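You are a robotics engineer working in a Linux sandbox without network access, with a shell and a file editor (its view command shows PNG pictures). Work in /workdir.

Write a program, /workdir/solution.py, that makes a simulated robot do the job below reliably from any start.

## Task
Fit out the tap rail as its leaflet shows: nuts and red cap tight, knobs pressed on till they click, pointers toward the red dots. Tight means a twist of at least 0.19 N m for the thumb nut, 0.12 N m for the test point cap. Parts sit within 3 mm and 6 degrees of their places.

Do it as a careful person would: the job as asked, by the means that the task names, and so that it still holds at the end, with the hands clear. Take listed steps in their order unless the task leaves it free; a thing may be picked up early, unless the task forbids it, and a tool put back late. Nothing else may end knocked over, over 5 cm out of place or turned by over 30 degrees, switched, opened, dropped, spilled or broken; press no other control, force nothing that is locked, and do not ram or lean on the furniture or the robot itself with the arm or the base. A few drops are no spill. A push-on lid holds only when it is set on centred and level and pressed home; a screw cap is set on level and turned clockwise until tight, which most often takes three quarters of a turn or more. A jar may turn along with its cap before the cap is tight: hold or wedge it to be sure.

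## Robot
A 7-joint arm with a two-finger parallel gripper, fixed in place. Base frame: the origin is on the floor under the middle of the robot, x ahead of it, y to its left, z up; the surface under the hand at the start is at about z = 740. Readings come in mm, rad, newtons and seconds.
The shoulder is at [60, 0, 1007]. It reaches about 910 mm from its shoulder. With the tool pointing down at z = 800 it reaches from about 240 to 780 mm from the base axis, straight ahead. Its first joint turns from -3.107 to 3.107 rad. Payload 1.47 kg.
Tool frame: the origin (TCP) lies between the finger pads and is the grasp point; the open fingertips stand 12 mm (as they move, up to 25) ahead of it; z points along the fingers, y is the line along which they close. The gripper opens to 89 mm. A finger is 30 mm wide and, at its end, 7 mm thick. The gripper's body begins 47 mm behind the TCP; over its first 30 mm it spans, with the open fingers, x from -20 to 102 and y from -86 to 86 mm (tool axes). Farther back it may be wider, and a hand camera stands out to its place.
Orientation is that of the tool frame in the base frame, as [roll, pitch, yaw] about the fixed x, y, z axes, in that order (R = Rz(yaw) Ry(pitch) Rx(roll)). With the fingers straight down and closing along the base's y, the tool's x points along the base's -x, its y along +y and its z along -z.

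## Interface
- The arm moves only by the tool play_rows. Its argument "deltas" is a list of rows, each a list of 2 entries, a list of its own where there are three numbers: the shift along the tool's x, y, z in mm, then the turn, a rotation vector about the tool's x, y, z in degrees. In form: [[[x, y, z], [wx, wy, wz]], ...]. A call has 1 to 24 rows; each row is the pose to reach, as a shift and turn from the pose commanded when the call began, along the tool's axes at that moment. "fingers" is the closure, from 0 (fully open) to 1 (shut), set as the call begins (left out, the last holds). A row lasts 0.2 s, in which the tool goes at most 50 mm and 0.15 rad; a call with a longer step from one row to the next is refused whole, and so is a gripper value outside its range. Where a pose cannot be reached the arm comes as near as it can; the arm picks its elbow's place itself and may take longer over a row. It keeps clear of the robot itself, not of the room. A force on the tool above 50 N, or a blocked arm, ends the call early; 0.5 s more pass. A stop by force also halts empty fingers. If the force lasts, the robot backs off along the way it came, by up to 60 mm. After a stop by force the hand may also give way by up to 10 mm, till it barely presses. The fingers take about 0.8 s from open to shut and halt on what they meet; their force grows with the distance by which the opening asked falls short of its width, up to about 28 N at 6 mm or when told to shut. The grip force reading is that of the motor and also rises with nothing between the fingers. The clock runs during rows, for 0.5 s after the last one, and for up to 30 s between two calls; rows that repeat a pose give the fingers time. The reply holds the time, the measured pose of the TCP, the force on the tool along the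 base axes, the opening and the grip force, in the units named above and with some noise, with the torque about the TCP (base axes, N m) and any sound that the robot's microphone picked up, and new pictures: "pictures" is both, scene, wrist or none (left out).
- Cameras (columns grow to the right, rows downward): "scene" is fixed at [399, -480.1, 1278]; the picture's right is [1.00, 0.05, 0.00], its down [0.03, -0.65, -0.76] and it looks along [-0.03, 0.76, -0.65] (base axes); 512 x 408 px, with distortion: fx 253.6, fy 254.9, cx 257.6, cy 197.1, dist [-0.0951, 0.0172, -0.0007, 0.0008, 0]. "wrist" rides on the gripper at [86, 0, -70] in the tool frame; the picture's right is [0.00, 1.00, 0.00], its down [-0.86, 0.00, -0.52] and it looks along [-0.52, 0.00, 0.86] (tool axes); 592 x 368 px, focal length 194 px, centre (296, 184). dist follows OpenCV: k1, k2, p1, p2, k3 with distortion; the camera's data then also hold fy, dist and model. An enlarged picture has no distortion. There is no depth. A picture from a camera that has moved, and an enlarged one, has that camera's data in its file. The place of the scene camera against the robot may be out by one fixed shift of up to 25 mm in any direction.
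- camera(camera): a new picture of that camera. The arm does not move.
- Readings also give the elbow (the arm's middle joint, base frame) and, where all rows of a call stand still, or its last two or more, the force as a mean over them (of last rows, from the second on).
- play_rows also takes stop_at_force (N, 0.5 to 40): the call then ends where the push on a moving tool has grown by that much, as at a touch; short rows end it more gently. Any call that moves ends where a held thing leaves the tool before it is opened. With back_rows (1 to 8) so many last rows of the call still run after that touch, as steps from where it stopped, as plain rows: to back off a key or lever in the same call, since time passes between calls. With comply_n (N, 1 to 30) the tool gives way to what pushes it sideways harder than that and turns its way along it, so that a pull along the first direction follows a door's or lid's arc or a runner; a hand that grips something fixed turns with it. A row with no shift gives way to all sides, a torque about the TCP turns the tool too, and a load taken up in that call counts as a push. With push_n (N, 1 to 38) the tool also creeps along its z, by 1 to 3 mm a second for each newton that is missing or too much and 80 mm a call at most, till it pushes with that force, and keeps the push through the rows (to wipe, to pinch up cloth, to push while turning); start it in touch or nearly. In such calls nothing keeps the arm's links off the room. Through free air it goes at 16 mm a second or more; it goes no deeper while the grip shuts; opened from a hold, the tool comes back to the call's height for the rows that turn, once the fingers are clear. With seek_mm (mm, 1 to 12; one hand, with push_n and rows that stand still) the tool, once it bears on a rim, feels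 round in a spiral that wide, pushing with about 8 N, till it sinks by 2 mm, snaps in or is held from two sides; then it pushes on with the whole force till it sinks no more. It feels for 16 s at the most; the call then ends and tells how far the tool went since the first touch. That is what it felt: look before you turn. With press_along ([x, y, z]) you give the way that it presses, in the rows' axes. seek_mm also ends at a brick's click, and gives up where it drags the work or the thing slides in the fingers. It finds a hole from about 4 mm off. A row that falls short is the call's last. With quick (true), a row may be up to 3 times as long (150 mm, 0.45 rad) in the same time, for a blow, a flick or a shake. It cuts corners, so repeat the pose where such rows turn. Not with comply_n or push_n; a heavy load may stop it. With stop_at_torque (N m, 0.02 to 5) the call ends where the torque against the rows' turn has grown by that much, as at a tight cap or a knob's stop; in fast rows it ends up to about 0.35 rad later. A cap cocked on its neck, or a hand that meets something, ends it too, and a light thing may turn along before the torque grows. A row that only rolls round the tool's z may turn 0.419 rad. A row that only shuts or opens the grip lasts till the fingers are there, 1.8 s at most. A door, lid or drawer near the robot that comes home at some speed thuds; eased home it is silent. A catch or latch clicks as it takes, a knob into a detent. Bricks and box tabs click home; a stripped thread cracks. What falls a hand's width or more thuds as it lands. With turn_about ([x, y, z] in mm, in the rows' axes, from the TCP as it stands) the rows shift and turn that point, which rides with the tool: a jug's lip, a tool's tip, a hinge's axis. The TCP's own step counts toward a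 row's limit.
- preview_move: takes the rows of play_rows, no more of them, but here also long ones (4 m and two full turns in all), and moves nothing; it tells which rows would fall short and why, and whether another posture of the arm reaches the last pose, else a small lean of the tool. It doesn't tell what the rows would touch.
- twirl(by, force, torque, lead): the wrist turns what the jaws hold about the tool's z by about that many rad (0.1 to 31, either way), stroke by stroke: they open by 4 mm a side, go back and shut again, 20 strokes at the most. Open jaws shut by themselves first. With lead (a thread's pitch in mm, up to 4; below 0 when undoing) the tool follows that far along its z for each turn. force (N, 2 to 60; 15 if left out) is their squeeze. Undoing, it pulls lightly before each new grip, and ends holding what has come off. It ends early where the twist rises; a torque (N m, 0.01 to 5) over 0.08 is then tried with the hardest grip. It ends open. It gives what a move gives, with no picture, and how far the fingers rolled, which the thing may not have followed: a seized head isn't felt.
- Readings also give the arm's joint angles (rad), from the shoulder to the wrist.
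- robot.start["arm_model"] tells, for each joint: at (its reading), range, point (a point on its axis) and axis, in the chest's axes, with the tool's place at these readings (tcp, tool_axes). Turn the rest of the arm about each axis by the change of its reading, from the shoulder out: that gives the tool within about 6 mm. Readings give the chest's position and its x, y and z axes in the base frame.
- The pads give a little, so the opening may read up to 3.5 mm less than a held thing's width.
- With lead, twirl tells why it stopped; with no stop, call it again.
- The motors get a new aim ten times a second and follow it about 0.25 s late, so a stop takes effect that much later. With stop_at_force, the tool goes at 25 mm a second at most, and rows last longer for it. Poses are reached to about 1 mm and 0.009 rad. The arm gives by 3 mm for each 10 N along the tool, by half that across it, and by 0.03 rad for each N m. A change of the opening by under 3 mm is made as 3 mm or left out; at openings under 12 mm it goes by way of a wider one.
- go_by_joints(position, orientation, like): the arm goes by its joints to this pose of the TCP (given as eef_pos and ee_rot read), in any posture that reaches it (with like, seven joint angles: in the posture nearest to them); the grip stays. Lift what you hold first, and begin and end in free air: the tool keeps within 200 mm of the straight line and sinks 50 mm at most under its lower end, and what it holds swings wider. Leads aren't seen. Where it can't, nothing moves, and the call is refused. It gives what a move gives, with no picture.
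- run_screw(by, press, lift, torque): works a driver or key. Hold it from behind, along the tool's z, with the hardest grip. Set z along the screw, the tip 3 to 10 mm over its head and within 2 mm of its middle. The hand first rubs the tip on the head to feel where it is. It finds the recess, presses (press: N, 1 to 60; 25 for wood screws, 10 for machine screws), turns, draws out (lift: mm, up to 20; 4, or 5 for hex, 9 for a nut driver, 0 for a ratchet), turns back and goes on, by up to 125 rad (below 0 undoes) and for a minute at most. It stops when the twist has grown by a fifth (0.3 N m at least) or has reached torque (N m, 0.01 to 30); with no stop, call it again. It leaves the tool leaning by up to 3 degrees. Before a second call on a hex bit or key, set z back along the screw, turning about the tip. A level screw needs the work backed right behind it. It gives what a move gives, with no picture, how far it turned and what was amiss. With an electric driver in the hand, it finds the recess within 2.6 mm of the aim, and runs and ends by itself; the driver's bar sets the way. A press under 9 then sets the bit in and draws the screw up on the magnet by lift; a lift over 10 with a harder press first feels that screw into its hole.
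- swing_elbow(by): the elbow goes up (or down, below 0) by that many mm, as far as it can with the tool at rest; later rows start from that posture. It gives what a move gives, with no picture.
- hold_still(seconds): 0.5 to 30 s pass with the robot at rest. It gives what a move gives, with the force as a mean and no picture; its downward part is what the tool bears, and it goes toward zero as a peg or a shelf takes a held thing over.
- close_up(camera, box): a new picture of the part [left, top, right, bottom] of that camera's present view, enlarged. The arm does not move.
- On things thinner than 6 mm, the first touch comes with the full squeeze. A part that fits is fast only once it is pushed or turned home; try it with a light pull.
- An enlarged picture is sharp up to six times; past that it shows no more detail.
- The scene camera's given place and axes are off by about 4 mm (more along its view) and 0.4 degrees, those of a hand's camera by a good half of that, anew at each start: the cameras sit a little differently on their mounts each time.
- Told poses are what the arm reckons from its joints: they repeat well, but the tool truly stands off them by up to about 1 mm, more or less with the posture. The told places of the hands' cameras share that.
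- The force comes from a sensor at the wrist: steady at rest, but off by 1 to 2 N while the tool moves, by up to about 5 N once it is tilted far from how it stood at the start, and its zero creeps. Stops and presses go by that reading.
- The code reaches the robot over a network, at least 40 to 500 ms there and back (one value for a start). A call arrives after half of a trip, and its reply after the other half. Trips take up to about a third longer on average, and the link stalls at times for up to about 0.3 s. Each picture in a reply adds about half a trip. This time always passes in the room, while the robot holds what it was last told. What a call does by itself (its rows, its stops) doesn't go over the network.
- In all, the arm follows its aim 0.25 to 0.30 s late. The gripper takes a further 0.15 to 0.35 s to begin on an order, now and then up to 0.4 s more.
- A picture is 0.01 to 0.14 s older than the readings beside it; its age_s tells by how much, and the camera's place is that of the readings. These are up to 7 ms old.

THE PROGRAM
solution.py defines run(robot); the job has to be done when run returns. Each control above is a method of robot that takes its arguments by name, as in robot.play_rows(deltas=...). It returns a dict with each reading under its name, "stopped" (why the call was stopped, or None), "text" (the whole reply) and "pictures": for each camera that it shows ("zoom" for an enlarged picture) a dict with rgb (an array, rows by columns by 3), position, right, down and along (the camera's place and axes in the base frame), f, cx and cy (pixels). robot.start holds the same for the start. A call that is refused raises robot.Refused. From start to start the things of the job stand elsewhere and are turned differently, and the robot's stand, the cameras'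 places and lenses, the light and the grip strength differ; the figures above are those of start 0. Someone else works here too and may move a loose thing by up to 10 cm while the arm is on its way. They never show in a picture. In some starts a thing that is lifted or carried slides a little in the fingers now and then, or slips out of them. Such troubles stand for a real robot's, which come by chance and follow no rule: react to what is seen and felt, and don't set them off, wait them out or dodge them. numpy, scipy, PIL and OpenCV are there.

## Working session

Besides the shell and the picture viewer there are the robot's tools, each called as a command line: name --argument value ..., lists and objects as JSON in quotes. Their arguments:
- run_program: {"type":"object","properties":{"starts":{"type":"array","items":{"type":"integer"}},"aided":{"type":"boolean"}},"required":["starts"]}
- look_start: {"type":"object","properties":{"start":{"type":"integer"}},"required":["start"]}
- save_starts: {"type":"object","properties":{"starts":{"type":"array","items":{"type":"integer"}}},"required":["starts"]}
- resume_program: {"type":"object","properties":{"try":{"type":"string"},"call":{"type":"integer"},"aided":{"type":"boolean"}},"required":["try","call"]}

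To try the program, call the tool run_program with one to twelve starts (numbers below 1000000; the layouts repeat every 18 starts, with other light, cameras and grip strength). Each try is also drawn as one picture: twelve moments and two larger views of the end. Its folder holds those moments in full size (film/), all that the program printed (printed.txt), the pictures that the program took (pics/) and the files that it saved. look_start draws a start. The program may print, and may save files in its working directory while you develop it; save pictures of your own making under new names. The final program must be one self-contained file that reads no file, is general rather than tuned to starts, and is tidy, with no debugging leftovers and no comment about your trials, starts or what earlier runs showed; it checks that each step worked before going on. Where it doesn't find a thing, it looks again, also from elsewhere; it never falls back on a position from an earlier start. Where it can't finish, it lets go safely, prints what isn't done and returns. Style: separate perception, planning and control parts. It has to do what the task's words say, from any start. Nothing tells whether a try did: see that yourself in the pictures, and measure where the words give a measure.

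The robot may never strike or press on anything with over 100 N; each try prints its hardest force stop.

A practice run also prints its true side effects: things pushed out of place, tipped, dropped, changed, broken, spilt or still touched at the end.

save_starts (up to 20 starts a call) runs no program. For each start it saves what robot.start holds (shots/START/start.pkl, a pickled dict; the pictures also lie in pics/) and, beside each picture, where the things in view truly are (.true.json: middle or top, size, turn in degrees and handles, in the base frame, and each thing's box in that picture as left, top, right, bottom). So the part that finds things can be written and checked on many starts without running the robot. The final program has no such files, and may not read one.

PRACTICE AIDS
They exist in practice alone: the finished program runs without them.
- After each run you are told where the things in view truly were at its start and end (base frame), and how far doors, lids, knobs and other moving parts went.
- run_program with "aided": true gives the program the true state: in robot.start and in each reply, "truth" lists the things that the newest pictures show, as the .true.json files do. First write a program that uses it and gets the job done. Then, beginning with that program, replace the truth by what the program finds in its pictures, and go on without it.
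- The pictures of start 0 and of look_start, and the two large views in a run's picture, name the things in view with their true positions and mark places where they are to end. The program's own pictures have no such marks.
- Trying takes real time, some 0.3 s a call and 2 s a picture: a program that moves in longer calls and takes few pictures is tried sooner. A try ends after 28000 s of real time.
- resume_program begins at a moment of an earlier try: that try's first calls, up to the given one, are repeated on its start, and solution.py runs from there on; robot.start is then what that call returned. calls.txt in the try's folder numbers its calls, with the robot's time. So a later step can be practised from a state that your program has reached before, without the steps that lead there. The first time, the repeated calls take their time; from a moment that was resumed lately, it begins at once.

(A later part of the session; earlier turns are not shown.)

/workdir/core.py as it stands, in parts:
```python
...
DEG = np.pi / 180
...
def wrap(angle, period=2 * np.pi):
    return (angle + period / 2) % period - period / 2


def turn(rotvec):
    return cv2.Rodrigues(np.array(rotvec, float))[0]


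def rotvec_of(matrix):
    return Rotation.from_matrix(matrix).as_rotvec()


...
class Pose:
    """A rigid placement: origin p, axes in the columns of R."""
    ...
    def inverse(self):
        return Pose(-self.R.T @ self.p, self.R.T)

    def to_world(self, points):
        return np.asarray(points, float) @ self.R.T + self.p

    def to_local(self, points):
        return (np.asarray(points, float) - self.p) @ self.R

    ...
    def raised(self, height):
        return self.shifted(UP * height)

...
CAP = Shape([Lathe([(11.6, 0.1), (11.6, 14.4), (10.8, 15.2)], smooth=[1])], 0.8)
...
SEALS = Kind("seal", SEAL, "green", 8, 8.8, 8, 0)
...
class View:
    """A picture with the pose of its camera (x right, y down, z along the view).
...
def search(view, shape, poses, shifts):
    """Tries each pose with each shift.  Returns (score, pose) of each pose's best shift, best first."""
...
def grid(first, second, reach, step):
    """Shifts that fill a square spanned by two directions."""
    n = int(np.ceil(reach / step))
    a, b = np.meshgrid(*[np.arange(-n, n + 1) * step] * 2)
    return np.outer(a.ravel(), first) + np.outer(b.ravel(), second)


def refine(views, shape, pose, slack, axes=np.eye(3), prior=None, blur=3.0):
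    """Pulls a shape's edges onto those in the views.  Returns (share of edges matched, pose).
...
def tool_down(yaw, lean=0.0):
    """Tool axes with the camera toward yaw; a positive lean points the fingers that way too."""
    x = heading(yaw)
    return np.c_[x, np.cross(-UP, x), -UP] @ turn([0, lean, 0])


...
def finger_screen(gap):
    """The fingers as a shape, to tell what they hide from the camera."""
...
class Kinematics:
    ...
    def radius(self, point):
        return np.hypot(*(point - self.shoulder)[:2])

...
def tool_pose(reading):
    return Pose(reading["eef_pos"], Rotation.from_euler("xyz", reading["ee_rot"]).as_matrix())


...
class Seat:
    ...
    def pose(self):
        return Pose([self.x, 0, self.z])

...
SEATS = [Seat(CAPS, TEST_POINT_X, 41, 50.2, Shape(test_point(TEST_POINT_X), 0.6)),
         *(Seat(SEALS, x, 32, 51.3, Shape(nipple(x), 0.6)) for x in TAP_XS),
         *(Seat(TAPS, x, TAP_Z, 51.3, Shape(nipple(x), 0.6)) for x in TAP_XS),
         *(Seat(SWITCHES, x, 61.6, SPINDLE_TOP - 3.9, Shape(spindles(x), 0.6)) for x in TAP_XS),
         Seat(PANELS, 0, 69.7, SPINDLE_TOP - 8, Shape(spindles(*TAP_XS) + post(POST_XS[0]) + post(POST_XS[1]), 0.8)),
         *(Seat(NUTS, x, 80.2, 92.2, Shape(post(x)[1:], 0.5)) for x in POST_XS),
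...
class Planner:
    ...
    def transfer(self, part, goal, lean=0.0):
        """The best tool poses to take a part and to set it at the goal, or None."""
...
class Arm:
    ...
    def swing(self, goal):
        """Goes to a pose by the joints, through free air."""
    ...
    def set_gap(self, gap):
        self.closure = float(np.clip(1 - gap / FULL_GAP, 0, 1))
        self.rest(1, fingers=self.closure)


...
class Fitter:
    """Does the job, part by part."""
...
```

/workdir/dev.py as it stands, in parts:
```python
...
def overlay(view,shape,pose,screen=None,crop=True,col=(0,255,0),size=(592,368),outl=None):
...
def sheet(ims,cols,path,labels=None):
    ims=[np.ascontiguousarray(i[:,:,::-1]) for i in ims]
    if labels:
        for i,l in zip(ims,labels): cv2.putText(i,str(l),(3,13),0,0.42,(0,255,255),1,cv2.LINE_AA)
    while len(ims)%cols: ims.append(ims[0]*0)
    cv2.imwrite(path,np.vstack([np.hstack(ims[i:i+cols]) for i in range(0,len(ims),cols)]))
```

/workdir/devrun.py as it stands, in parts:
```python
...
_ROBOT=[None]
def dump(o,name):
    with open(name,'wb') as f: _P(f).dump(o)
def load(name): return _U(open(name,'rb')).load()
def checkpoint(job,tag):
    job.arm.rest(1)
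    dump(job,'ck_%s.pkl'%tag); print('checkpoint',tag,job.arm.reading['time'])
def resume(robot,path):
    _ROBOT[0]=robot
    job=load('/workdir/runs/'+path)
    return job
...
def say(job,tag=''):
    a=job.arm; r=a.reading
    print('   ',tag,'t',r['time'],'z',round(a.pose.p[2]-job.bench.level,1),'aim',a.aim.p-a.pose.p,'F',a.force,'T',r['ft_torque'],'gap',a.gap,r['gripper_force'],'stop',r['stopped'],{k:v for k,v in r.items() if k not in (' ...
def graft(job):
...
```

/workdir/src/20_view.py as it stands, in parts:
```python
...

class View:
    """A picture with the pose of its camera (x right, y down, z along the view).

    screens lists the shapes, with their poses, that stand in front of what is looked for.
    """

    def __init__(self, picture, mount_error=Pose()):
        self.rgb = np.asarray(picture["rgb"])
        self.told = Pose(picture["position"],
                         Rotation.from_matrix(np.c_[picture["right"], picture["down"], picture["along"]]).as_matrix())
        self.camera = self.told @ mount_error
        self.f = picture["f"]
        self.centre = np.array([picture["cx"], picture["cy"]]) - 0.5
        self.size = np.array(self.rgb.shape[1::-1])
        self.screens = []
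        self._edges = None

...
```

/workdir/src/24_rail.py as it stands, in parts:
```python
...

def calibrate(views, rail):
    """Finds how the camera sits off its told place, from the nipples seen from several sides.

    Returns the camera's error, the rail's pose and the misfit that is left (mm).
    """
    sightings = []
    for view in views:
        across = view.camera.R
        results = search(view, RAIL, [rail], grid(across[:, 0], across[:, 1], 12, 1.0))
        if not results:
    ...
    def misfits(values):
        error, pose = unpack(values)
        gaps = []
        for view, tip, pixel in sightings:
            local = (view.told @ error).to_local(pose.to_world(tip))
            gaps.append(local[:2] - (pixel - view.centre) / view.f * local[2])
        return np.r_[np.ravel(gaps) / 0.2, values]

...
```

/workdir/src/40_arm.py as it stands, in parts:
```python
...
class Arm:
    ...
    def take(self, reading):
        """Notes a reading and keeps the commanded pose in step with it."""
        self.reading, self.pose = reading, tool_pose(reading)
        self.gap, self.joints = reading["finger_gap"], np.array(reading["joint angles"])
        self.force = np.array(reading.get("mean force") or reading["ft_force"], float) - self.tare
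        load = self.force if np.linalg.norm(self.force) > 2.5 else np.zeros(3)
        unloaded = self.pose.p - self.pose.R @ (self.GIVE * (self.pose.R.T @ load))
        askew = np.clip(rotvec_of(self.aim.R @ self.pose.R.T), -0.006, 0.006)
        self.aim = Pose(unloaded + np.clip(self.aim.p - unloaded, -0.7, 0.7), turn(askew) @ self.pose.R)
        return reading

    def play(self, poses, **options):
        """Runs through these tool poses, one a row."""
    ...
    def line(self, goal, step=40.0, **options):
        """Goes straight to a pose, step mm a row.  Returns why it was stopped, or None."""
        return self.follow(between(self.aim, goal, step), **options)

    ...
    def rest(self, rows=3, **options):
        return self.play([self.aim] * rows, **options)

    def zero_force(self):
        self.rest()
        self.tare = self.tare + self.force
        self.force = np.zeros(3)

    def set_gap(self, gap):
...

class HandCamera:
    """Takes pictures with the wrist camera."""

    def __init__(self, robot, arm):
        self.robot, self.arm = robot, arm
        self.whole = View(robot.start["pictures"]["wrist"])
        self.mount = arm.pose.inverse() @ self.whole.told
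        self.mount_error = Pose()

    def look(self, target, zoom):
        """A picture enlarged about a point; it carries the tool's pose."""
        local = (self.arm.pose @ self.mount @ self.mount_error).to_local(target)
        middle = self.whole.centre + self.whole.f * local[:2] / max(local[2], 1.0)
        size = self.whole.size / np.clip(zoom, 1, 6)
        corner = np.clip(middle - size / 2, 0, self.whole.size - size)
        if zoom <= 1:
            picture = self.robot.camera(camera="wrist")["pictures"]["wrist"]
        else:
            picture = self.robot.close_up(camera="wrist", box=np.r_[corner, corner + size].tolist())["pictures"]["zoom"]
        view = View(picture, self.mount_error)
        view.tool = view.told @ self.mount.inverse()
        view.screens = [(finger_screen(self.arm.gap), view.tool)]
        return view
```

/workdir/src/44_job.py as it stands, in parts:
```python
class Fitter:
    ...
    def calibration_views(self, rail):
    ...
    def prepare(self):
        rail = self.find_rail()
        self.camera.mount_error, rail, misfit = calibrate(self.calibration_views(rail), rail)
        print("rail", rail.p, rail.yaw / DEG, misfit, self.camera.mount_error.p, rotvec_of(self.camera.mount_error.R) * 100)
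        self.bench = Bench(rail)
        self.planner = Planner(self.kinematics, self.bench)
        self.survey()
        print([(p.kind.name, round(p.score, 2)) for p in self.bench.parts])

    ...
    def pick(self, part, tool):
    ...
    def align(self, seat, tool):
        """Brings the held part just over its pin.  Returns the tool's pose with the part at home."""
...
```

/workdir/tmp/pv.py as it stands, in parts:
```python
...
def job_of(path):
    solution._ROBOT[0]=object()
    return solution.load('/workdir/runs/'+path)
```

View /workdir/tmp/a.png

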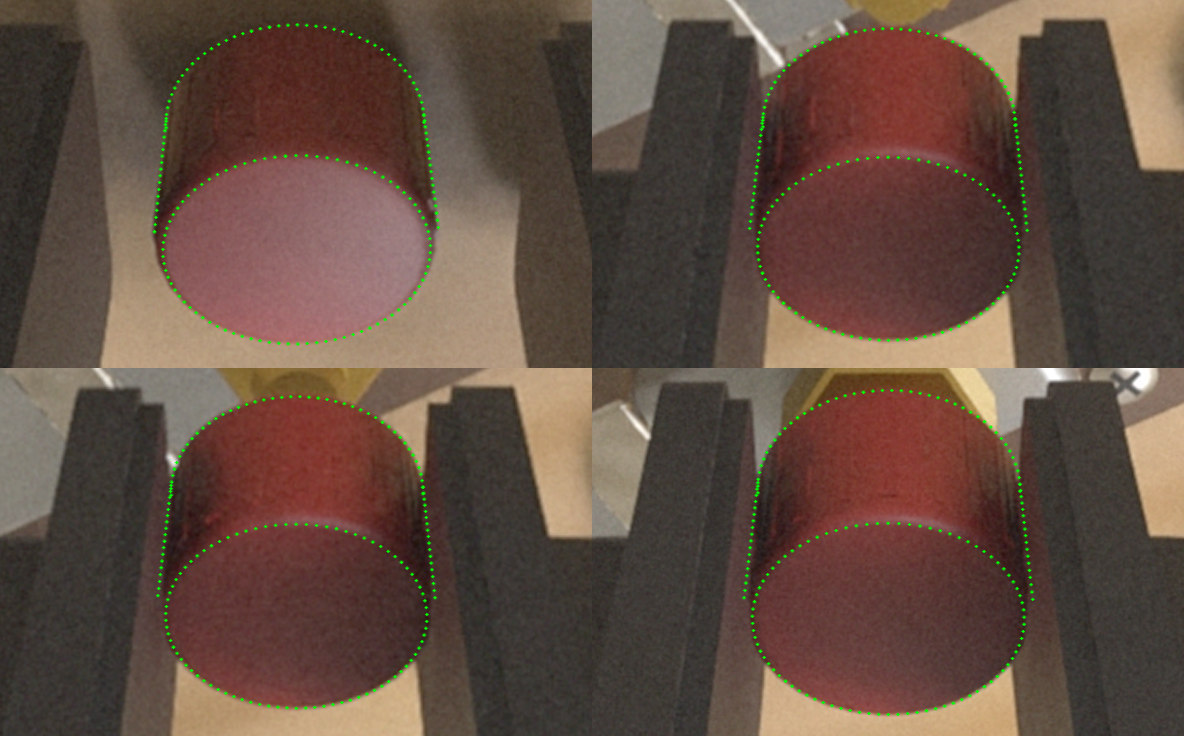

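```bash
cd /workdir && cat > tmp/t.py <<'E'
from tmp.pv import *
job=job_of('011_start0/ck_cap.pkl'); err=job.camera.mount_error; mount=job.camera.mount
print(mount.p,mount.R)
ims=[];lab=[]
for f,gap in (('011_start0/pics/046_zoom',37),('011_start0/pics/049_zoom',37)):
    v=pic('runs/'+f,err); tool=v.told@mount.inverse(); v.screens=[(finger_screen(gap),tool)]
    e=Pose([477.45,264.25,740])
    r=search(v,CAP,[e],grid(tool.R[:,0],tool.R[:,1],5,0.3))
    sc,p=refine([v],CAP,r[0][1],np.array([2,2,0.1,0,0,0]),tool.R,blur=5)
    print(f,round(sc,2),p.p,tool.p,tool.R[:,2]*100,v.f,v.centre)
    ims.append(overlay(v,CAP,p,crop=False));ims.append(overlay(v,CAP,p))
sheet(ims,2,'tmp/a.png')
E
./py tmp/t.py; cat runs/011_start0/pics/046_zoom.json runs/011_start0/pics/000_wrist.json
```

```text
[ 84.26  -0.36 -68.97] [[ 0.   -0.86 -0.52]
 [ 1.    0.   -0.  ]
 [ 0.   -0.52  0.86]]
011_start0/pics/046_zoom 0.7 [477.48 264.39 740.01] [479.64 263.87 849.02] [  -0.22   -0.31 -100.  ] 486.3 [294.7 225.5]
011_start0/pics/049_zoom 0.64 [477.75 264.39 739.98] [480.02 263.68 769.43] [  -0.25   -0.29 -100.  ] 681.0 [293.6  35.9]
{"position": [552.6, 306.5, 917.7], "right": [0.5006, -0.8656, 0.0001], "down": [-0.7401, -0.428, 0.5186], "along": [-0.4489, -0.2598, -0.855], "f": 486.3, "cx": 295.2, "cy": 226.0, "age_s": 0.086}{"position": [351.7, 308.3, 1106.9], "right": [-0.0015, 1.0, 0.0001], "down": [0.8558, 0.0012, 0.5174], "along": [0.5174, 0.0009, -0.8558], "f": 194.5, "cx": 296.0, "cy": 184.0, "age_s": 0.097}
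```

View /workdir/tmp/a.png

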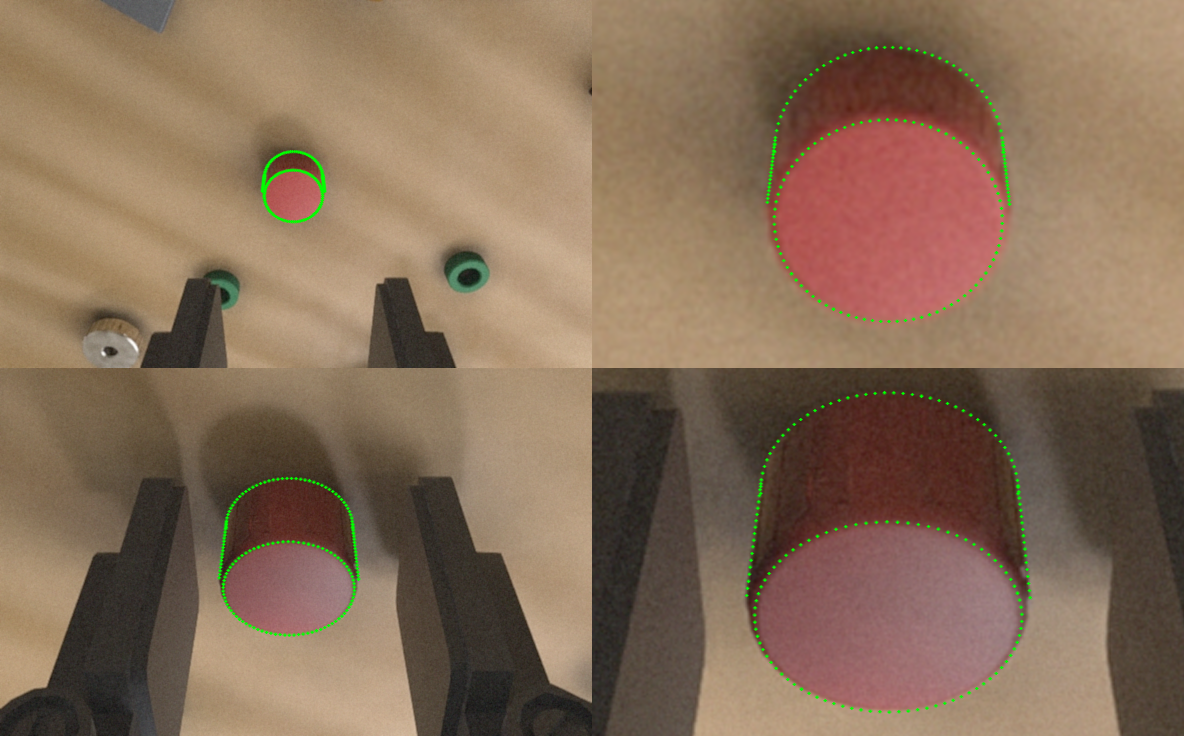

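```bash
cd /workdir && cat > exp.py <<'E'
def run(robot):
    job=Fitter(robot); arm=job.arm; D=[]
    D.append((arm.pose.p,arm.pose.R,job.camera.whole.told.p,job.camera.whole.told.R))
    for yaw,lean,x,y in ((0,0,500,0),(90,0,500,0),(-90,0,500,0),(0,30,500,0),(140,0,500,0),(0,0,600,200),(60,-20,400,-200),(-60,25,400,-200)):
        arm.swing(Pose([x,y,980],tool_down(yaw*DEG,lean*DEG)))
        r=robot.close_up(camera='wrist',box=[0,0,296,184]); v=View(r['pictures']['zoom'])
        T=tool_pose(r) if 'eef_pos' in r else arm.pose
        D.append((T.p,T.R,v.told.p,v.told.R))
        m=T.inverse()@v.told
        print('eef_pos' in r,T.p-arm.pose.p,m.p,rotvec_of(m.R@job.camera.mount.R.T)*100)
    pickle.dump(D,open('D.pkl','wb'))
E
./mkexp
```

```text
(no output)
```

run_program --starts '[17]'

```text
start 17: the program ran to its end; ended at 27 s after 16 calls; force stops 0; side effects: none; picture: runs/013_start17/film.png
truly, at the start (base frame, mm): tap seal middle [695.0, 341.0, 744.0], turned 97.0 degrees; gas tap middle [520.0, 67.0, 776.0], turned 142.0 degrees; spark switch middle [553.0, 148.0, 746.0], turned -105.0 degrees; bezel middle [575.0, -95.0, 744.0], turned -6.0 degrees; tap seal middle [573.0, 76.0, 744.0], turned -170.0 degrees; gas tap middle [502.0, 252.0, 776.0], turned -164.0 degrees; spark switch middle [790.0, -125.0, 746.0], turned -138.0 degrees; bezel middle [522.0, -21.0, 744.0], turned 116.0 degrees; tap seal middle [555.0, 274.0, 744.0], turned -28.0 degrees; gas tap middle [789.0, 346.0, 776.0], turned 120.0 degrees; spark switch middle [532.0, -173.0, 746.0], turned -2.0 degrees; bezel middle [515.0, -103.0, 744.0], turned 82.0 degrees; control panel middle [758.0, 171.0, 745.0], turned -91.0 degrees; control knob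 middle [623.0, -159.0, 753.0], turned 92.0 degrees; control knob middle [724.0, -97.0, 753.0], turned 70.0 degrees; control knob middle [691.0, -156.0, 753.0], turned -80.0 degrees
truly, at the end (base frame, mm): tap seal middle [695.0, 341.0, 744.0], turned 97.0 degrees; gas tap middle [520.0, 67.0, 776.0], turned 142.0 degrees; spark switch middle [553.0, 148.0, 746.0], turned -105.0 degrees; bezel middle [575.0, -95.0, 744.0], turned -6.0 degrees; tap seal middle [573.0, 76.0, 744.0], turned -170.0 degrees; gas tap middle [502.0, 252.0, 776.0], turned -164.0 degrees; spark switch middle [790.0, -125.0, 746.0], turned -138.0 degrees; bezel middle [522.0, -21.0, 744.0], turned 116.0 degrees; tap seal middle [555.0, 274.0, 744.0], turned -28.0 degrees; gas tap middle [789.0, 346.0, 776.0], turned 120.0 degrees; spark switch middle [532.0, -173.0, 746.0], turned -2.0 degrees; bezel middle [515.0, -103.0, 744.0], turned 82.0 degrees; control panel middle [758.0, 171.0, 745.0], turned -91.0 degrees; control knob middle [623.0, -159.0, 753.0], turned 92.0 degrees; control knob middle [724.0, -97.0, 753.0], turned 70.0 degrees; control knob middle [691.0, -156.0, 753.0], turned -80.0 degrees
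False [0. 0. 0.] [ 84.3   -0.31 -69.5 ] [ 0.14 -0.12 -0.09]
False [0. 0. 0.] [ 85.84  -1.48 -68.93] [ 0.14 -0.07  0.04]
False [0. 0. 0.] [ 85.5    1.35 -69.11] [-0.12 -0.12  0.06]
False [0. 0. 0.] [ 83.5   -0.17 -69.74] [ 0.08 -0.17  0.08]
False [0. 0. 0.] [ 86.84  -0.87 -68.96] [ 0.07 -0.09 -0.01]
False [0. 0. 0.] [ 84.36  -0.09 -69.37] [ 0.07 -0.06  0.08]
False [0. 0. 0.] [ 85.5   -1.03 -68.68] [0.22 0.04 0.05]
False [0. 0. 0.] [ 84.36   0.98 -69.15] [-0.16 -0.2  -0.03]
```

```bash
cd /workdir && cat > tmp/t.py <<'E'
from core import *
import pickle
np.set_printoptions(precision=2,suppress=True,linewidth=170)
D=pickle.load(open('runs/013_start17/D.pkl','rb'))
M0=Pose(*D[0][:2]).inverse()@Pose(*D[0][2:])
def res(x):
    out=[]
    for tp,tR,cp,cR in D:
        c=Pose(tp,tR)@Pose(x[:3],turn(x[3:6])@M0.R)
        out.append(np.r_[c.p+x[6:9]-cp, rotvec_of(turn(x[9:12])@c.R@cR.T)*100])
    return np.ravel(out)
r=least_squares(lambda x:np.r_[res(x),0.01*(x[:3]-[86,0,-70])],np.r_[M0.p,np.zeros(9)])
print(r.x[:3],r.x[3:6]*100,r.x[6:9],r.x[9:]*100); print(res(r.x).reshape(-1,6))
print((turn(r.x[3:6])@M0.R).round(4).tolist())
for s in range(0,18,3):
    st=pickle.load(open(f'shots/{s}/start.pkl','rb')); m=tool_pose(st).inverse()@View(st['pictures']['wrist']).told
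    print(s,m.p,m.R[:,2]*100,st['pictures']['wrist']['f'])
E
./py tmp/t.py
```

```text
[ 85.65  -0.04 -70.51] [ 0.04 -0.07 -0.16] [-1.36  0.11 -1.46] [ 0.06  0.07 -0.19]
[[ 0.09 -0.11 -0.16  0.01 -0.   -0.03]
 [-0.01 -0.16 -0.46 -0.05  0.03 -0.12]
 [ 0.08 -0.08  0.11  0.06 -0.02  0.01]
 [ 0.02 -0.04 -0.06  0.01 -0.09  0.03]
 [ 0.11 -0.02  0.28 -0.09 -0.02  0.  ]
 [ 0.09 -0.02  0.09  0.09  0.07 -0.04]
 [-0.07  0.06 -0.33  0.03  0.09  0.05]
 [-0.12  0.27  0.21 -0.08  0.05  0.07]
 [-0.19  0.1   0.31  0.02 -0.1   0.02]]
[[0.0015, -0.8559, -0.5171], [1.0, 0.0013, 0.0007], [0.0001, -0.5171, 0.8559]]
0 [ 84.26  -0.36 -68.97] [-51.57  -0.07  85.68] 194.5
3 [ 87.    -0.29 -68.9 ] [-51.84   0.08  85.51] 194.5
6 [ 86.    -0.99 -69.4 ] [-51.65   0.11  85.63] 194.5
9 [ 87.16   0.11 -69.07] [-51.67   0.03  85.62] 194.5
12 [ 85.3    1.45 -69.4 ] [-51.71   0.13  85.59] 194.5
15 [ 84.8   -0.34 -69.5 ] [-51.76  -0.14  85.56] 194.5
```

```bash
cd /workdir && python3 - <<'E'
p='src/20_view.py'; s=open(p).read()
s=s.replace('''    def __init__(self, picture, mount_error=Pose()):
        self.rgb = np.asarray(picture["rgb"])
        self.told = Pose(picture["position"],
                         Rotation.from_matrix(np.c_[picture["right"], picture["down"], picture["along"]]).as_matrix())
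        self.camera = self.told @ mount_error
''','''    def __init__(self, picture, camera=None, tool=None):
        self.rgb = np.asarray(picture["rgb"])
        self.camera, self.tool = camera or told_pose(picture), tool
''')
s=s.replace('''class View:
''','''def told_pose(picture):
    axes = np.c_[picture["right"], picture["down"], picture["along"]]
    return Pose(picture["position"], Rotation.from_matrix(axes).as_matrix())


class View:
''')
open(p,'w').write(s)
p='src/24_rail.py'; s=open(p).read()
s=s.replace('def calibrate(views, rail):','def calibrate(views, rail):').replace("(view.told @ error)","(view.camera @ error)")
s=s.replace("Finds how the camera sits off its told place,","Finds how the camera sits off its assumed place,")
open(p,'w').write(s)
p='src/40_arm.py'; s=open(p).read()
a=s.index('class HandCamera')
s=s[:a]+'''class HandCamera:
    """Takes pictures with the wrist camera.  Its pose is reckoned from the arm's readings."""

    def __init__(self, robot, arm):
        self.robot, self.arm = robot, arm
        self.whole = View(robot.start["pictures"]["wrist"])
        self.mount = arm.pose.inverse() @ self.whole.camera

    def look(self, target, zoom):
        """A picture enlarged about a point, taken at rest."""
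        self.arm.settle()
        camera = self.arm.pose @ self.mount
        local = camera.to_local(target)
        middle = self.whole.centre + self.whole.f * local[:2] / max(local[2], 1.0)
        size = self.whole.size / zoom
        corner = np.clip(middle - size / 2, 0, self.whole.size - size)
        picture = self.robot.close_up(camera="wrist", box=np.r_[corner, corner + size].tolist())["pictures"]["zoom"]
        view = View(picture, camera, self.arm.pose)
        view.screens = [(finger_screen(self.arm.gap), view.tool)]
        return view


'''
s=s.replace('''        self.reading, self.pose = reading, tool_pose(reading)
''','''        self.reading, self.pose, self.still = reading, tool_pose(reading), False
''')
s=s.replace('''        return self.play([self.aim] * rows, **options)
''','''        self.play([self.aim] * rows, **options)
        self.still = True

    def settle(self):
        if not self.still:
            self.rest(1)
''')
open(p,'w').write(s)
p='src/44_job.py'; s=open(p).read()
s=s.replace('''        self.camera.mount_error, rail, misfit = calibrate(self.calibration_views(rail), rail)
        print("rail", rail.p, rail.yaw / DEG, misfit, self.camera.mount_error.p, rotvec_of(self.camera.mount_error.R) * 100)
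''','''        error, rail, misfit = calibrate(self.calibration_views(rail), rail)
        self.camera.mount = self.camera.mount @ error
        print("rail", rail.p, rail.yaw / DEG, misfit, self.camera.mount.p, rotvec_of(error.R) * 100)
''').replace('''print([(p.kind.name, round(p.score, 2)) for p in self.bench.parts])''','''print(*("%s %.2f %.0f,%.0f;" % (p.kind.name, p.score, *p.pose.p[:2]) for p in self.bench.parts))''')
open(p,'w').write(s)
E
cat > exp.py <<'E'
def run(robot):
    _ROBOT[0]=robot
    job=Fitter(robot); job.prepare(); checkpoint(job,'prep'); arm=job.arm
    seat=SEATS[0]; part=[p for p in job.bench.parts if p.kind is seat.kind][0]
    take,leave=job.planner.transfer(part,job.bench.rail@seat.pose)
    job.pick(part,take)
    home=job.align(seat,leave)
    arm.line(home.raised(seat.entry-seat.z+3)); arm.zero_force(); say(job)
    checkpoint(job,'capover')
    arm.line(home,1.0,stop_at_force=4); say(job,'down'); arm.rest(); say(job)
    print('foot',(arm.pose@job.in_hand).p-job.seen_rail.to_world([seat.x,0,0]))
    job.camera.look(job.bench.rail.to_world([178,0,55]),4)
    checkpoint(job,'capon')
E
python3 - <<'E'
s=open('/workdir/devrun.py').read()
s=s.replace("""'arm_model','mean force')})""","""'arm_model','mean force') and not k.startswith(('joints allow','stopped in'))})""").replace("'stop',r['stopped'],","'stop',(r['stopped'] or '')[:70],")
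open('/workdir/devrun.py','w').write(s)
E
./mkexp
```

```text
(no output)
```

run_program --starts '[0]'

```text
start 0: the program ran to its end; ended at 142 s after 73 calls; force stops 0; side effects: rail cap is still touched; picture: runs/014_start0/film.png
truly, at the start (base frame, mm): tap seal middle [527.0, 81.0, 744.0], turned 171.0 degrees; gas tap middle [403.0, 159.0, 776.0], turned 63.0 degrees; spark switch middle [693.0, -119.0, 746.0], turned -149.0 degrees; bezel middle [475.0, -59.0, 744.0], turned -173.0 degrees; tap seal middle [475.0, 177.0, 744.0], turned -173.0 degrees; gas tap middle [558.0, 278.0, 776.0], turned -160.0 degrees; spark switch middle [755.0, -149.0, 746.0], turned -118.0 degrees; bezel middle [507.0, 1.0, 744.0], turned -18.0 degrees; tap seal middle [412.0, 267.0, 744.0], turned 102.0 degrees; gas tap middle [702.0, 264.0, 776.0], turned -140.0 degrees; spark switch middle [407.0, 60.0, 746.0], turned -143.0 degrees; bezel middle [515.0, -194.0, 744.0], turned -81.0 degrees; control panel middle [713.0, 55.0, 745.0], turned -88.0 degrees; control knob middle [507.0, -288.0, 753.0], turned 78.0 degrees; control knob middle [704.0, -270.0, 753.0], turned -100.0 degrees; control knob middle [656.0, -211.0, 753.0], turned -20.0 degrees
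truly, at the end (base frame, mm): tap seal middle [527.0, 81.0, 744.0], turned 171.0 degrees; gas tap middle [403.0, 159.0, 776.0], turned 63.0 degrees; spark switch middle [693.0, -119.0, 746.0], turned -149.0 degrees; bezel middle [475.0, -59.0, 744.0], turned -173.0 degrees; tap seal middle [475.0, 177.0, 744.0], turned -173.0 degrees; gas tap middle [558.0, 278.0, 776.0], turned -160.0 degrees; spark switch middle [755.0, -149.0, 746.0], turned -118.0 degrees; bezel middle [507.0, 1.0, 744.0], turned -18.0 degrees; spark switch middle [407.0, 60.0, 746.0], turned -143.0 degrees; bezel middle [515.0, -194.0, 744.0], turned -81.0 degrees; control panel middle [713.0, 55.0, 745.0], turned -88.0 degrees; control knob middle [507.0, -288.0, 753.0], turned 78.0 degrees; control knob middle [704.0, -270.0, 753.0], turned -100.0 degrees; control knob middle [656.0, -211.0, 753.0], turned -20.0 degrees; thumb nut middle [631.0, 260.0, 747.0], turned 39.0 degrees; thumb nut middle [362.0, 298.0, 747.0], turned -26.0 degrees
rail [593.77  15.04 740.82] -90.03897990580525 0.15133878666915024 [ 84.42  -0.78 -66.73] [-0.56  0.16  0.54]
knob 0.82 507,-289; knob 0.78 705,-271; knob 0.76 657,-211; bezel 0.84 507,1; control panel 0.84 714,60; bezel 0.80 475,-60; bezel 0.75 515,-196; seal 0.74 413,267; seal 0.72 476,177; seal 0.71 528,81; thumb nut 0.71 632,260; spark switch 0.69 755,-151; spark switch 0.68 408,62; spark switch 0.63 693,-120; red cap 0.59 476,265; tap 0.57 416,153; thumb nut 0.54 362,298; tap 0.43 554,292; tap 0.38 694,275;
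checkpoint prep 103.2
  seen 0.68 [0.2  0.47 0.13] 8.142219984546603e-13
  down None
  two views 0.64 [476.12 265.21 740.46] [-0.26  0.31 29.34]
  grip 22.9 28.3 [-0.35 -0.09 -0.01]
  held 0.59 [-0.39 -0.12 29.44] [-0.04 -0.38  0.1 ]
  assembly 0.48 [ 0.34 -0.13 -0.26]
  pin 0.44 [ 0.58 -0.25  0.42]
     t 135.1 z 83.1 aim [-0.19  0.19 -0.03] F [0. 0. 0.] T [-0.01, -0.03, 0.01] gap 22.9 27.8 stop  {}
checkpoint capover 136.2
    down t 138.6 z 79.2 aim [-0.19 -0.01 -0.7 ] F [-0.29  0.09 -0.02] T [-0.03, -0.06, 0.0] gap 22.9 27.7 stop stopped in row 7: the force on the tool changed by as much as was aske {}
     t 140.2 z 79.5 aim [-0.29  0.09 -0.7 ] F [-0.05  0.08  0.16] T [-0.03, -0.05, 0.0] gap 22.9 27.9 stop  {}
foot [ 0.24 -0.07 49.63]
checkpoint capon 142.0
```

```bash
cd /workdir && cat > exp.py <<'E'
def run(robot):
    job=resume(robot,'014_start0/ck_capon.pkl'); arm=job.arm
    T=job.bench.rail.to_world([178,0,55])
    arm.rest(5,push_n=5); say(job,'push')
    print('foot',(arm.pose@job.in_hand).p-job.seen_rail.to_world([178,0,0]))
    for k in range(3):
        start=arm.aim
        arm.play([start@Pose([0,0,0],turn([0,0,0.15*i])) for i in range(1,7)],push_n=5); say(job,'turn')
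        print('foot',(arm.pose@job.in_hand).p-job.seen_rail.to_world([178,0,0]))
    job.camera.look(T,4)
    for k in range(3):
        r=robot.twirl(by=12,force=15,torque=0.2,lead=1.0); arm.take(r); print(r['text'].split('chest axes')[1]); say(job)
        print('foot',(arm.pose@job.in_hand).p-job.seen_rail.to_world([178,0,0]))
        job.camera.look(T,4)
        if r['stopped']: break
E
./mkexp
```

```text
(no output)
```

resume_program --try "014_start0" --call 73

```text
start 0: the program ran to its end; ended at 230 s after 12 calls; force stops 0; side effects: none; picture: runs/015_start0/film.png
truly, at the start (base frame, mm): tap seal middle [527.0, 81.0, 744.0], turned 171.0 degrees; gas tap middle [403.0, 159.0, 776.0], turned 63.0 degrees; spark switch middle [693.0, -119.0, 746.0], turned -149.0 degrees; bezel middle [475.0, -59.0, 744.0], turned -173.0 degrees; tap seal middle [475.0, 177.0, 744.0], turned -173.0 degrees; gas tap middle [558.0, 278.0, 776.0], turned -160.0 degrees; spark switch middle [755.0, -149.0, 746.0], turned -118.0 degrees; bezel middle [507.0, 1.0, 744.0], turned -18.0 degrees; tap seal middle [412.0, 267.0, 744.0], turned 102.0 degrees; gas tap middle [702.0, 264.0, 776.0], turned -140.0 degrees; spark switch middle [407.0, 60.0, 746.0], turned -143.0 degrees; bezel middle [515.0, -194.0, 744.0], turned -81.0 degrees; control panel middle [713.0, 55.0, 745.0], turned -88.0 degrees; control knob middle [507.0, -288.0, 753.0], turned 78.0 degrees; control knob middle [704.0, -270.0, 753.0], turned -100.0 degrees; control knob middle [656.0, -211.0, 753.0], turned -20.0 degrees
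truly, at the end (base frame, mm): tap seal middle [527.0, 81.0, 744.0], turned 171.0 degrees; gas tap middle [403.0, 159.0, 776.0], turned 63.0 degrees; spark switch middle [693.0, -119.0, 746.0], turned -149.0 degrees; bezel middle [475.0, -59.0, 744.0], turned -173.0 degrees; gas tap middle [558.0, 278.0, 776.0], turned -160.0 degrees; spark switch middle [755.0, -149.0, 746.0], turned -118.0 degrees; bezel middle [507.0, 1.0, 744.0], turned -18.0 degrees; gas tap middle [702.0, 264.0, 776.0], turned -140.0 degrees; spark switch middle [407.0, 60.0, 746.0], turned -143.0 degrees; bezel middle [515.0, -194.0, 744.0], turned -81.0 degrees; control panel middle [713.0, 55.0, 745.0], turned -88.0 degrees; control knob middle [507.0, -288.0, 753.0], turned 78.0 degrees; control knob middle [704.0, -270.0, 753.0], turned -100.0 degrees; control knob middle [656.0, -211.0, 753.0], turned -20.0 degrees; thumb nut middle [631.0, 260.0, 747.0], turned 39.0 degrees; thumb nut middle [362.0, 298.0, 747.0], turned -26.0 degrees
    push t 144.0 z 76.8 aim [ 0.11 -0.01 -0.57] F [-2.24  0.89  4.25] T [0.0, 0.02, 0.01] gap 22.9 27.3 stop  {}
foot [-0.18 -0.   46.93]
    turn t 146.2 z 75.6 aim [ 0.51  0.19 -0.67] F [-4.89  1.39  4.58] T [-0.02, -0.02, 0.02] gap 22.9 28.2 stop  {}
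foot [-0.2  -0.   45.73]
    turn t 148.4 z 75.3 aim [ 1.21 -0.01 -0.74] F [-5.09  1.59  4.78] T [-0.01, 0.0, 0.03] gap 22.9 28.0 stop  {}
foot [-0.52 -0.06 45.43]
    turn t 150.5 z 75.0 aim [ 1.45 -0.81 -0.94] F [-4.99  3.29  5.48] T [0.01, 0.02, 0.02] gap 22.9 28.0 stop  {}
foot [-0.84  0.41 45.13]
: [[1.0, 0.0, 0.0], [0.0, 1.0, 0.0], [0.0, 0.0, 1.0]]
fingers rolled: 12.008
strokes: 5
     t 200.8 z 72.4 aim [ 0.7  -0.21  0.7 ] F [-0.12  0.06 -0.02] T [-0.01, -0.06, 0.0] gap 34.9 0.1 stop  {'fingers rolled': 12.008, 'strokes': 5}
foot [-0.76  0.18 42.53]
: [[1.0, 0.0, 0.0], [0.0, 1.0, 0.0], [0.0, 0.0, 1.0]]
fingers rolled: 3.229
strokes: 3
stopped: the twist at the wrist rose to the torque asked for
     t 228.3 z 71.4 aim [ 0.3  -0.21  0.7 ] F [-0.25 -0.06  0.04] T [0.02, -0.09, 0.0] gap 34.0 0.0 stop the twist at the wrist rose to the torque asked for {'fingers rolled': 3.229, 'strokes': 3}
foot [-0.33  0.3  41.53]
```

```bash
cd /workdir && cat > lastpics <<'E'
#!/usr/bin/env python3
import cv2,glob,numpy as np,sys
d=sorted(glob.glob('/workdir/runs/%s*'%sys.argv[1]))[-1]
f=sorted(glob.glob(d+'/pics/*zoom.png'),key=lambda x:int(x.split('/')[-1].split('_')[0]))
n=sys.argv[2] if len(sys.argv)>2 else '-4:'
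f=eval('f[%s]'%n); sc=float(sys.argv[3]) if len(sys.argv)>3 else 1
ims=[cv2.resize(cv2.imread(x),(int(592*sc),int(368*sc)),interpolation=cv2.INTER_AREA) for x in f]
for i,x in zip(ims,f): cv2.putText(i,x.split('/')[-1][:-9],(3,14),0,0.45,(0,255,255),1)
c=int(round(2/sc))
while len(ims)%c: ims.append(ims[0]*0)
cv2.imwrite('/workdir/tmp/a.png',np.vstack([np.hstack(ims[i:i+c]) for i in range(0,len(ims),c)]))
E
chmod +x lastpics; ./lastpics 015 -3: 0.67
```

```text
(no output)
```

View /workdir/tmp/a.png

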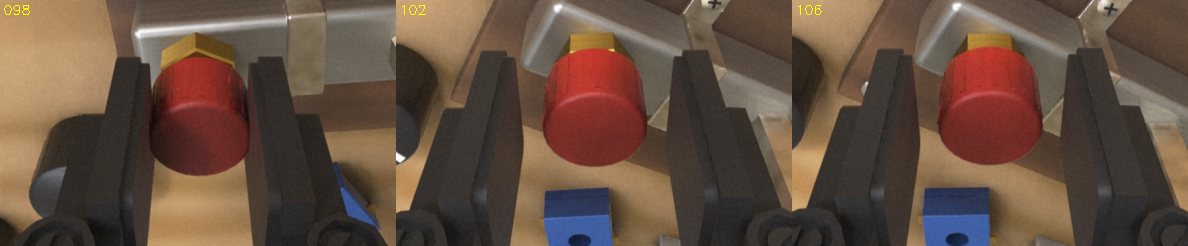

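```bash
cd /workdir && cat >> devrun.py <<'E'
def take_next(job,seat):
    goal=job.bench.rail@seat.pose
    for part in sorted([p for p in job.bench.parts if p.kind is seat.kind],key=lambda p:job.kinematics.radius(p.pose.p)):
        plan=job.planner.transfer(part,goal)
        if plan: return part,plan
def foot(job,seat): return job.seen_rail.to_local((job.arm.pose@job.in_hand).p)-[seat.x,0,0]
E
cat > exp.py <<'E'
def run(robot):
    job=resume(robot,'014_start0/ck_capon.pkl'); arm=job.arm
    arm.aim=tool_pose(robot.start); arm.take(robot.start)
    arm.set_gap(0); arm.rest(); say(job)
    for i in range(8):
        arm.play([arm.aim@Pose([0,0,0],turn([0,0,0.5*DEG]))]*3); print('   ',round(arm.pose.yaw/DEG,2),arm.reading['ft_torque'],arm.reading.get('sound'),end=';')
        if abs(arm.reading['ft_torque'][2])>0.26: break
    print(arm.reading['text'])
    arm.set_gap(37); job.held=None; job.bench.fitted.append(SEATS[0]); arm.line(arm.aim.raised(40))
    checkpoint(job,'capdone')
    seat=SEATS[1]
    part,(take,leave)=take_next(job,seat)
    job.pick(part,take); home=job.align(seat,leave)
    arm.line(home.raised(seat.entry-seat.z+3)); arm.zero_force(); say(job)
    checkpoint(job,'sealover')
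    for k in range(4):
        arm.line(home.raised(-2),1.0,stop_at_force=4*(k+1)); say(job,'down'); print('foot',foot(job,seat))
        job.camera.look(job.bench.rail.to_world([seat.x,0,45]),4)
        if foot(job,seat)[2]<seat.z+1: break
E
./mkexp
```

```text
(no output)
```

resume_program --try "015_start0" --call 84

```text
start 0: the program ran to its end; ended at 301 s after 45 calls; force stops 0; side effects: rail seal is still touched; picture: runs/016_start0/film.png
truly, at the start (base frame, mm): tap seal middle [527.0, 81.0, 744.0], turned 171.0 degrees; gas tap middle [403.0, 159.0, 776.0], turned 63.0 degrees; spark switch middle [693.0, -119.0, 746.0], turned -149.0 degrees; bezel middle [475.0, -59.0, 744.0], turned -173.0 degrees; tap seal middle [475.0, 177.0, 744.0], turned -173.0 degrees; gas tap middle [558.0, 278.0, 776.0], turned -160.0 degrees; spark switch middle [755.0, -149.0, 746.0], turned -118.0 degrees; bezel middle [507.0, 1.0, 744.0], turned -18.0 degrees; tap seal middle [412.0, 267.0, 744.0], turned 102.0 degrees; gas tap middle [702.0, 264.0, 776.0], turned -140.0 degrees; spark switch middle [407.0, 60.0, 746.0], turned -143.0 degrees; bezel middle [515.0, -194.0, 744.0], turned -81.0 degrees; control panel middle [713.0, 55.0, 745.0], turned -88.0 degrees; control knob middle [507.0, -288.0, 753.0], turned 78.0 degrees; control knob middle [704.0, -270.0, 753.0], turned -100.0 degrees; control knob middle [656.0, -211.0, 753.0], turned -20.0 degrees
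truly, at the end (base frame, mm): tap seal middle [527.0, 81.0, 744.0], turned 171.0 degrees; gas tap middle [403.0, 159.0, 776.0], turned 63.0 degrees; spark switch middle [693.0, -119.0, 746.0], turned -149.0 degrees; bezel middle [475.0, -59.0, 744.0], turned -173.0 degrees; tap seal middle [475.0, 177.0, 744.0], turned -173.0 degrees; gas tap middle [558.0, 278.0, 776.0], turned -160.0 degrees; spark switch middle [755.0, -149.0, 746.0], turned -118.0 degrees; bezel middle [507.0, 1.0, 744.0], turned -18.0 degrees; tap seal middle [592.0, 85.0, 796.0], turned 107.0 degrees; spark switch middle [407.0, 60.0, 746.0], turned -143.0 degrees; bezel middle [515.0, -194.0, 744.0], turned -81.0 degrees; control panel middle [713.0, 55.0, 745.0], turned -88.0 degrees; control knob middle [507.0, -288.0, 753.0], turned 78.0 degrees; control knob middle [704.0, -270.0, 753.0], turned -100.0 degrees; control knob middle [656.0, -211.0, 753.0], turned -20.0 degrees; thumb nut middle [362.0, 298.0, 747.0], turned -26.0 degrees
     t 232.6 z 71.4 aim [0. 0. 0.] F [-0.49  0.01  0.16] T [-0.01, -0.08, -0.09] gap 22.9 28.3 stop  {}
    -149.71 [-0.03, -0.08, 0.16] None;    -150.0 [-0.02, -0.08, 0.17] None;    -150.8 [0.02, -0.02, 0.17] None;    -151.2 [0.07, -0.01, 0.15] None;    -151.6 [0.09, 0.0, 0.09] None;    -152.06 [0.01, -0.07, 0.11] None;    -152.64 [0.01, -0.04, 0.16] None;    -153.09 [0.04, -0.03, 0.11] None;time: 245.4
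eef_pos: [593.4, -163.5, 812.2]
ee_rot: [3.126, 0.002, -2.672]
ft_force: [-0.3, -0.3, -0.1]
mean force: [-0.3, -0.33, 0.0]
ft_torque: [0.04, -0.03, 0.11]
finger_gap: 22.5
gripper_force: 27.8
joint angles: [0.246, 0.583, -0.625, 1.831, 0.449, 0.88, 2.075]
elbow: [258.9, 18.0, 1228.0]
joints allow a turn about the tool's z of: [1.222, -6.109]
chest position: [0.1, 0.1, 1006.9]
chest axes: [[1.0, 0.0, 0.0], [0.0, 1.0, 0.0], [0.0, 0.0, 1.0]]
checkpoint capdone 249.4
  seen 0.74 [ 0.23  0.41 -0.43] 1.582644009496246e-11
  down None
  two views 0.71 [412.76 267.44 739.67] [-0.6   0.25 29.23]
  grip 9.7 27.8 [ 0.07 -0.19  0.18]
  held 0.28 [-1.34  0.76 29.34] [-0.68  0.44  0.01]
  assembly 0.46 [-0.01  0.17 -0.24]
  pin 0.8 [-0.39 -0.06 -0.5 ]
     t 282.9 z 83.4 aim [ 0.36 -0.08 -0.24] F [0. 0. 0.] T [0.03, -0.07, 0.01] gap 9.7 28.0 stop  {}
checkpoint sealover 284.0
    down t 286.3 z 80.1 aim [ 0.06  0.02 -0.7 ] F [0.2  0.15 0.27] T [0.02, -0.09, 0.0] gap 9.7 27.5 stop stopped in row 7: the force on the tool changed by as much as was aske {}
foot [ 0.07 -0.05 51.24]
    down t 290.2 z 80.1 aim [ 0.06  0.02 -0.7 ] F [0.1  0.05 0.07] T [0.04, -0.08, 0.0] gap 9.7 27.8 stop stopped in row 6: the force on the tool changed by as much as was aske {}
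foot [ 0.07 -0.05 51.24]
    down t 294.4 z 80.1 aim [-0.14  0.02 -0.7 ] F [-0.1   0.25  0.37] T [0.0, -0.08, 0.0] gap 9.7 27.5 stop stopped in row 8: the force on the tool changed by as much as was aske {}
foot [ 0.07  0.15 51.24]
    down t 299.3 z 79.8 aim [-0.64 -0.18 -0.7 ] F [-0.7   0.25  1.07] T [-0.01, -0.07, 0.0] gap 9.7 27.9 stop stopped in row 11: the force on the tool changed by as much as was ask {}
foot [-0.13  0.65 50.94]
```

```bash
cd /workdir && tail -13 runs/015_start0/calls.txt; ./lastpics 016 -6: 0.67
```

```text
73 142.0 s play_rows
74 144.0 s play_rows
75 146.2 s play_rows
76 148.4 s play_rows
77 150.5 s play_rows
78 151.7 s play_rows
79 152.2 s close_up
80 200.8 s twirl
81 202.0 s play_rows
82 202.4 s close_up
83 228.3 s twirl
84 229.5 s play_rows
85 229.9 s close_up
```

View /workdir/tmp/a.png

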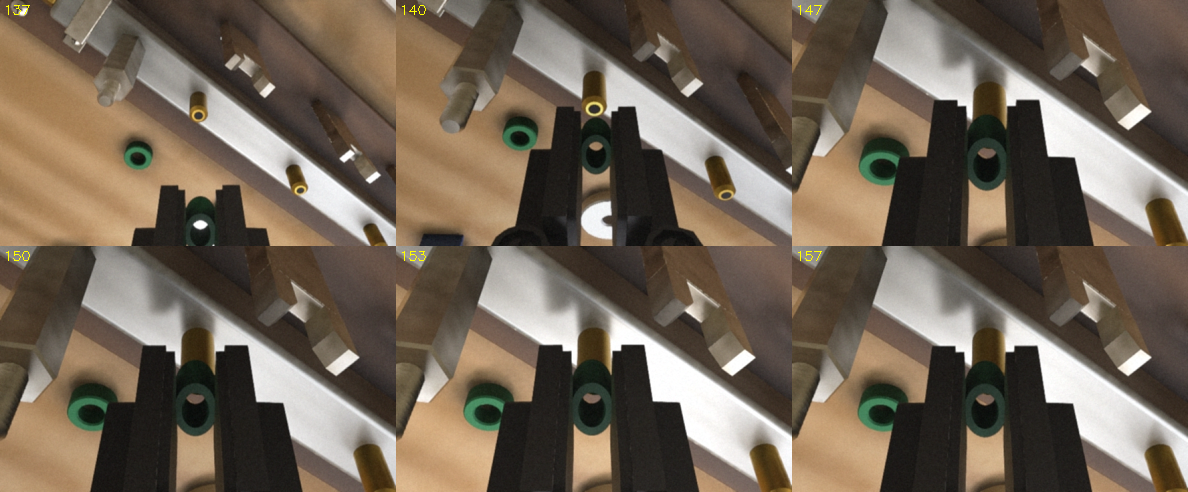

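```bash
cd /workdir && python3 - <<'E'
p='src/44_job.py'; s=open(p).read()
s=s.replace("arm.set_gap(0)\n","arm.set_gap(grip.width - 1 if kind is SEALS else 0)\n")
open(p,'w').write(s)
E
cat > exp.py <<'E'
def run(robot):
    job=resume(robot,'014_start0/ck_capon.pkl'); arm=job.arm
    arm.aim=tool_pose(robot.start); arm.take(robot.start)
    for tq in (0.12,0.16,0.2,0.25,0.3,0.35,0.45,0.6):
        arm.set_gap(34); arm.rest(); t0=arm.reading['ft_torque'][2]
        arm.set_gap(0); arm.rest(); y0=arm.pose.yaw; t1=arm.reading['ft_torque'][2]
        st=arm.aim
        r=arm.play([st@Pose([0,0,0],turn([0,0,i*1.5*DEG])) for i in range(1,13)],stop_at_torque=tq)
        print(tq,'turned',round(wrap(y0-arm.pose.yaw)/DEG,1),t0,t1,r['ft_torque'],(r['stopped'] or '')[:60],[l for l in r['text'].split('\n') if 'sound' in l or 'heard' in l])
    arm.set_gap(37); job.held=None; job.bench.fitted.append(SEATS[0]); arm.line(arm.aim.raised(40))
    seat=SEATS[1]
    part,(take,leave)=take_next(job,seat)
    job.pick(part,take); home=job.align(seat,leave)
    arm.line(home.raised(seat.entry-seat.z+3)); arm.zero_force(); say(job)
    checkpoint(job,'sealover')
    for k in range(3):
        arm.line(home.raised(-2),1.0,stop_at_force=3*(k+1)); say(job,'down'); print('foot',foot(job,seat))
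        job.camera.look(job.bench.rail.to_world([seat.x,0,45]),4)
        if foot(job,seat)[2]<seat.z+1: break
    arm.set_gap(28); arm.line(arm.aim.raised(30)); job.camera.look(job.bench.rail.to_world([seat.x,0,40]),4)
    checkpoint(job,'sealdone')
E
./mkexp
```

```text
(no output)
```

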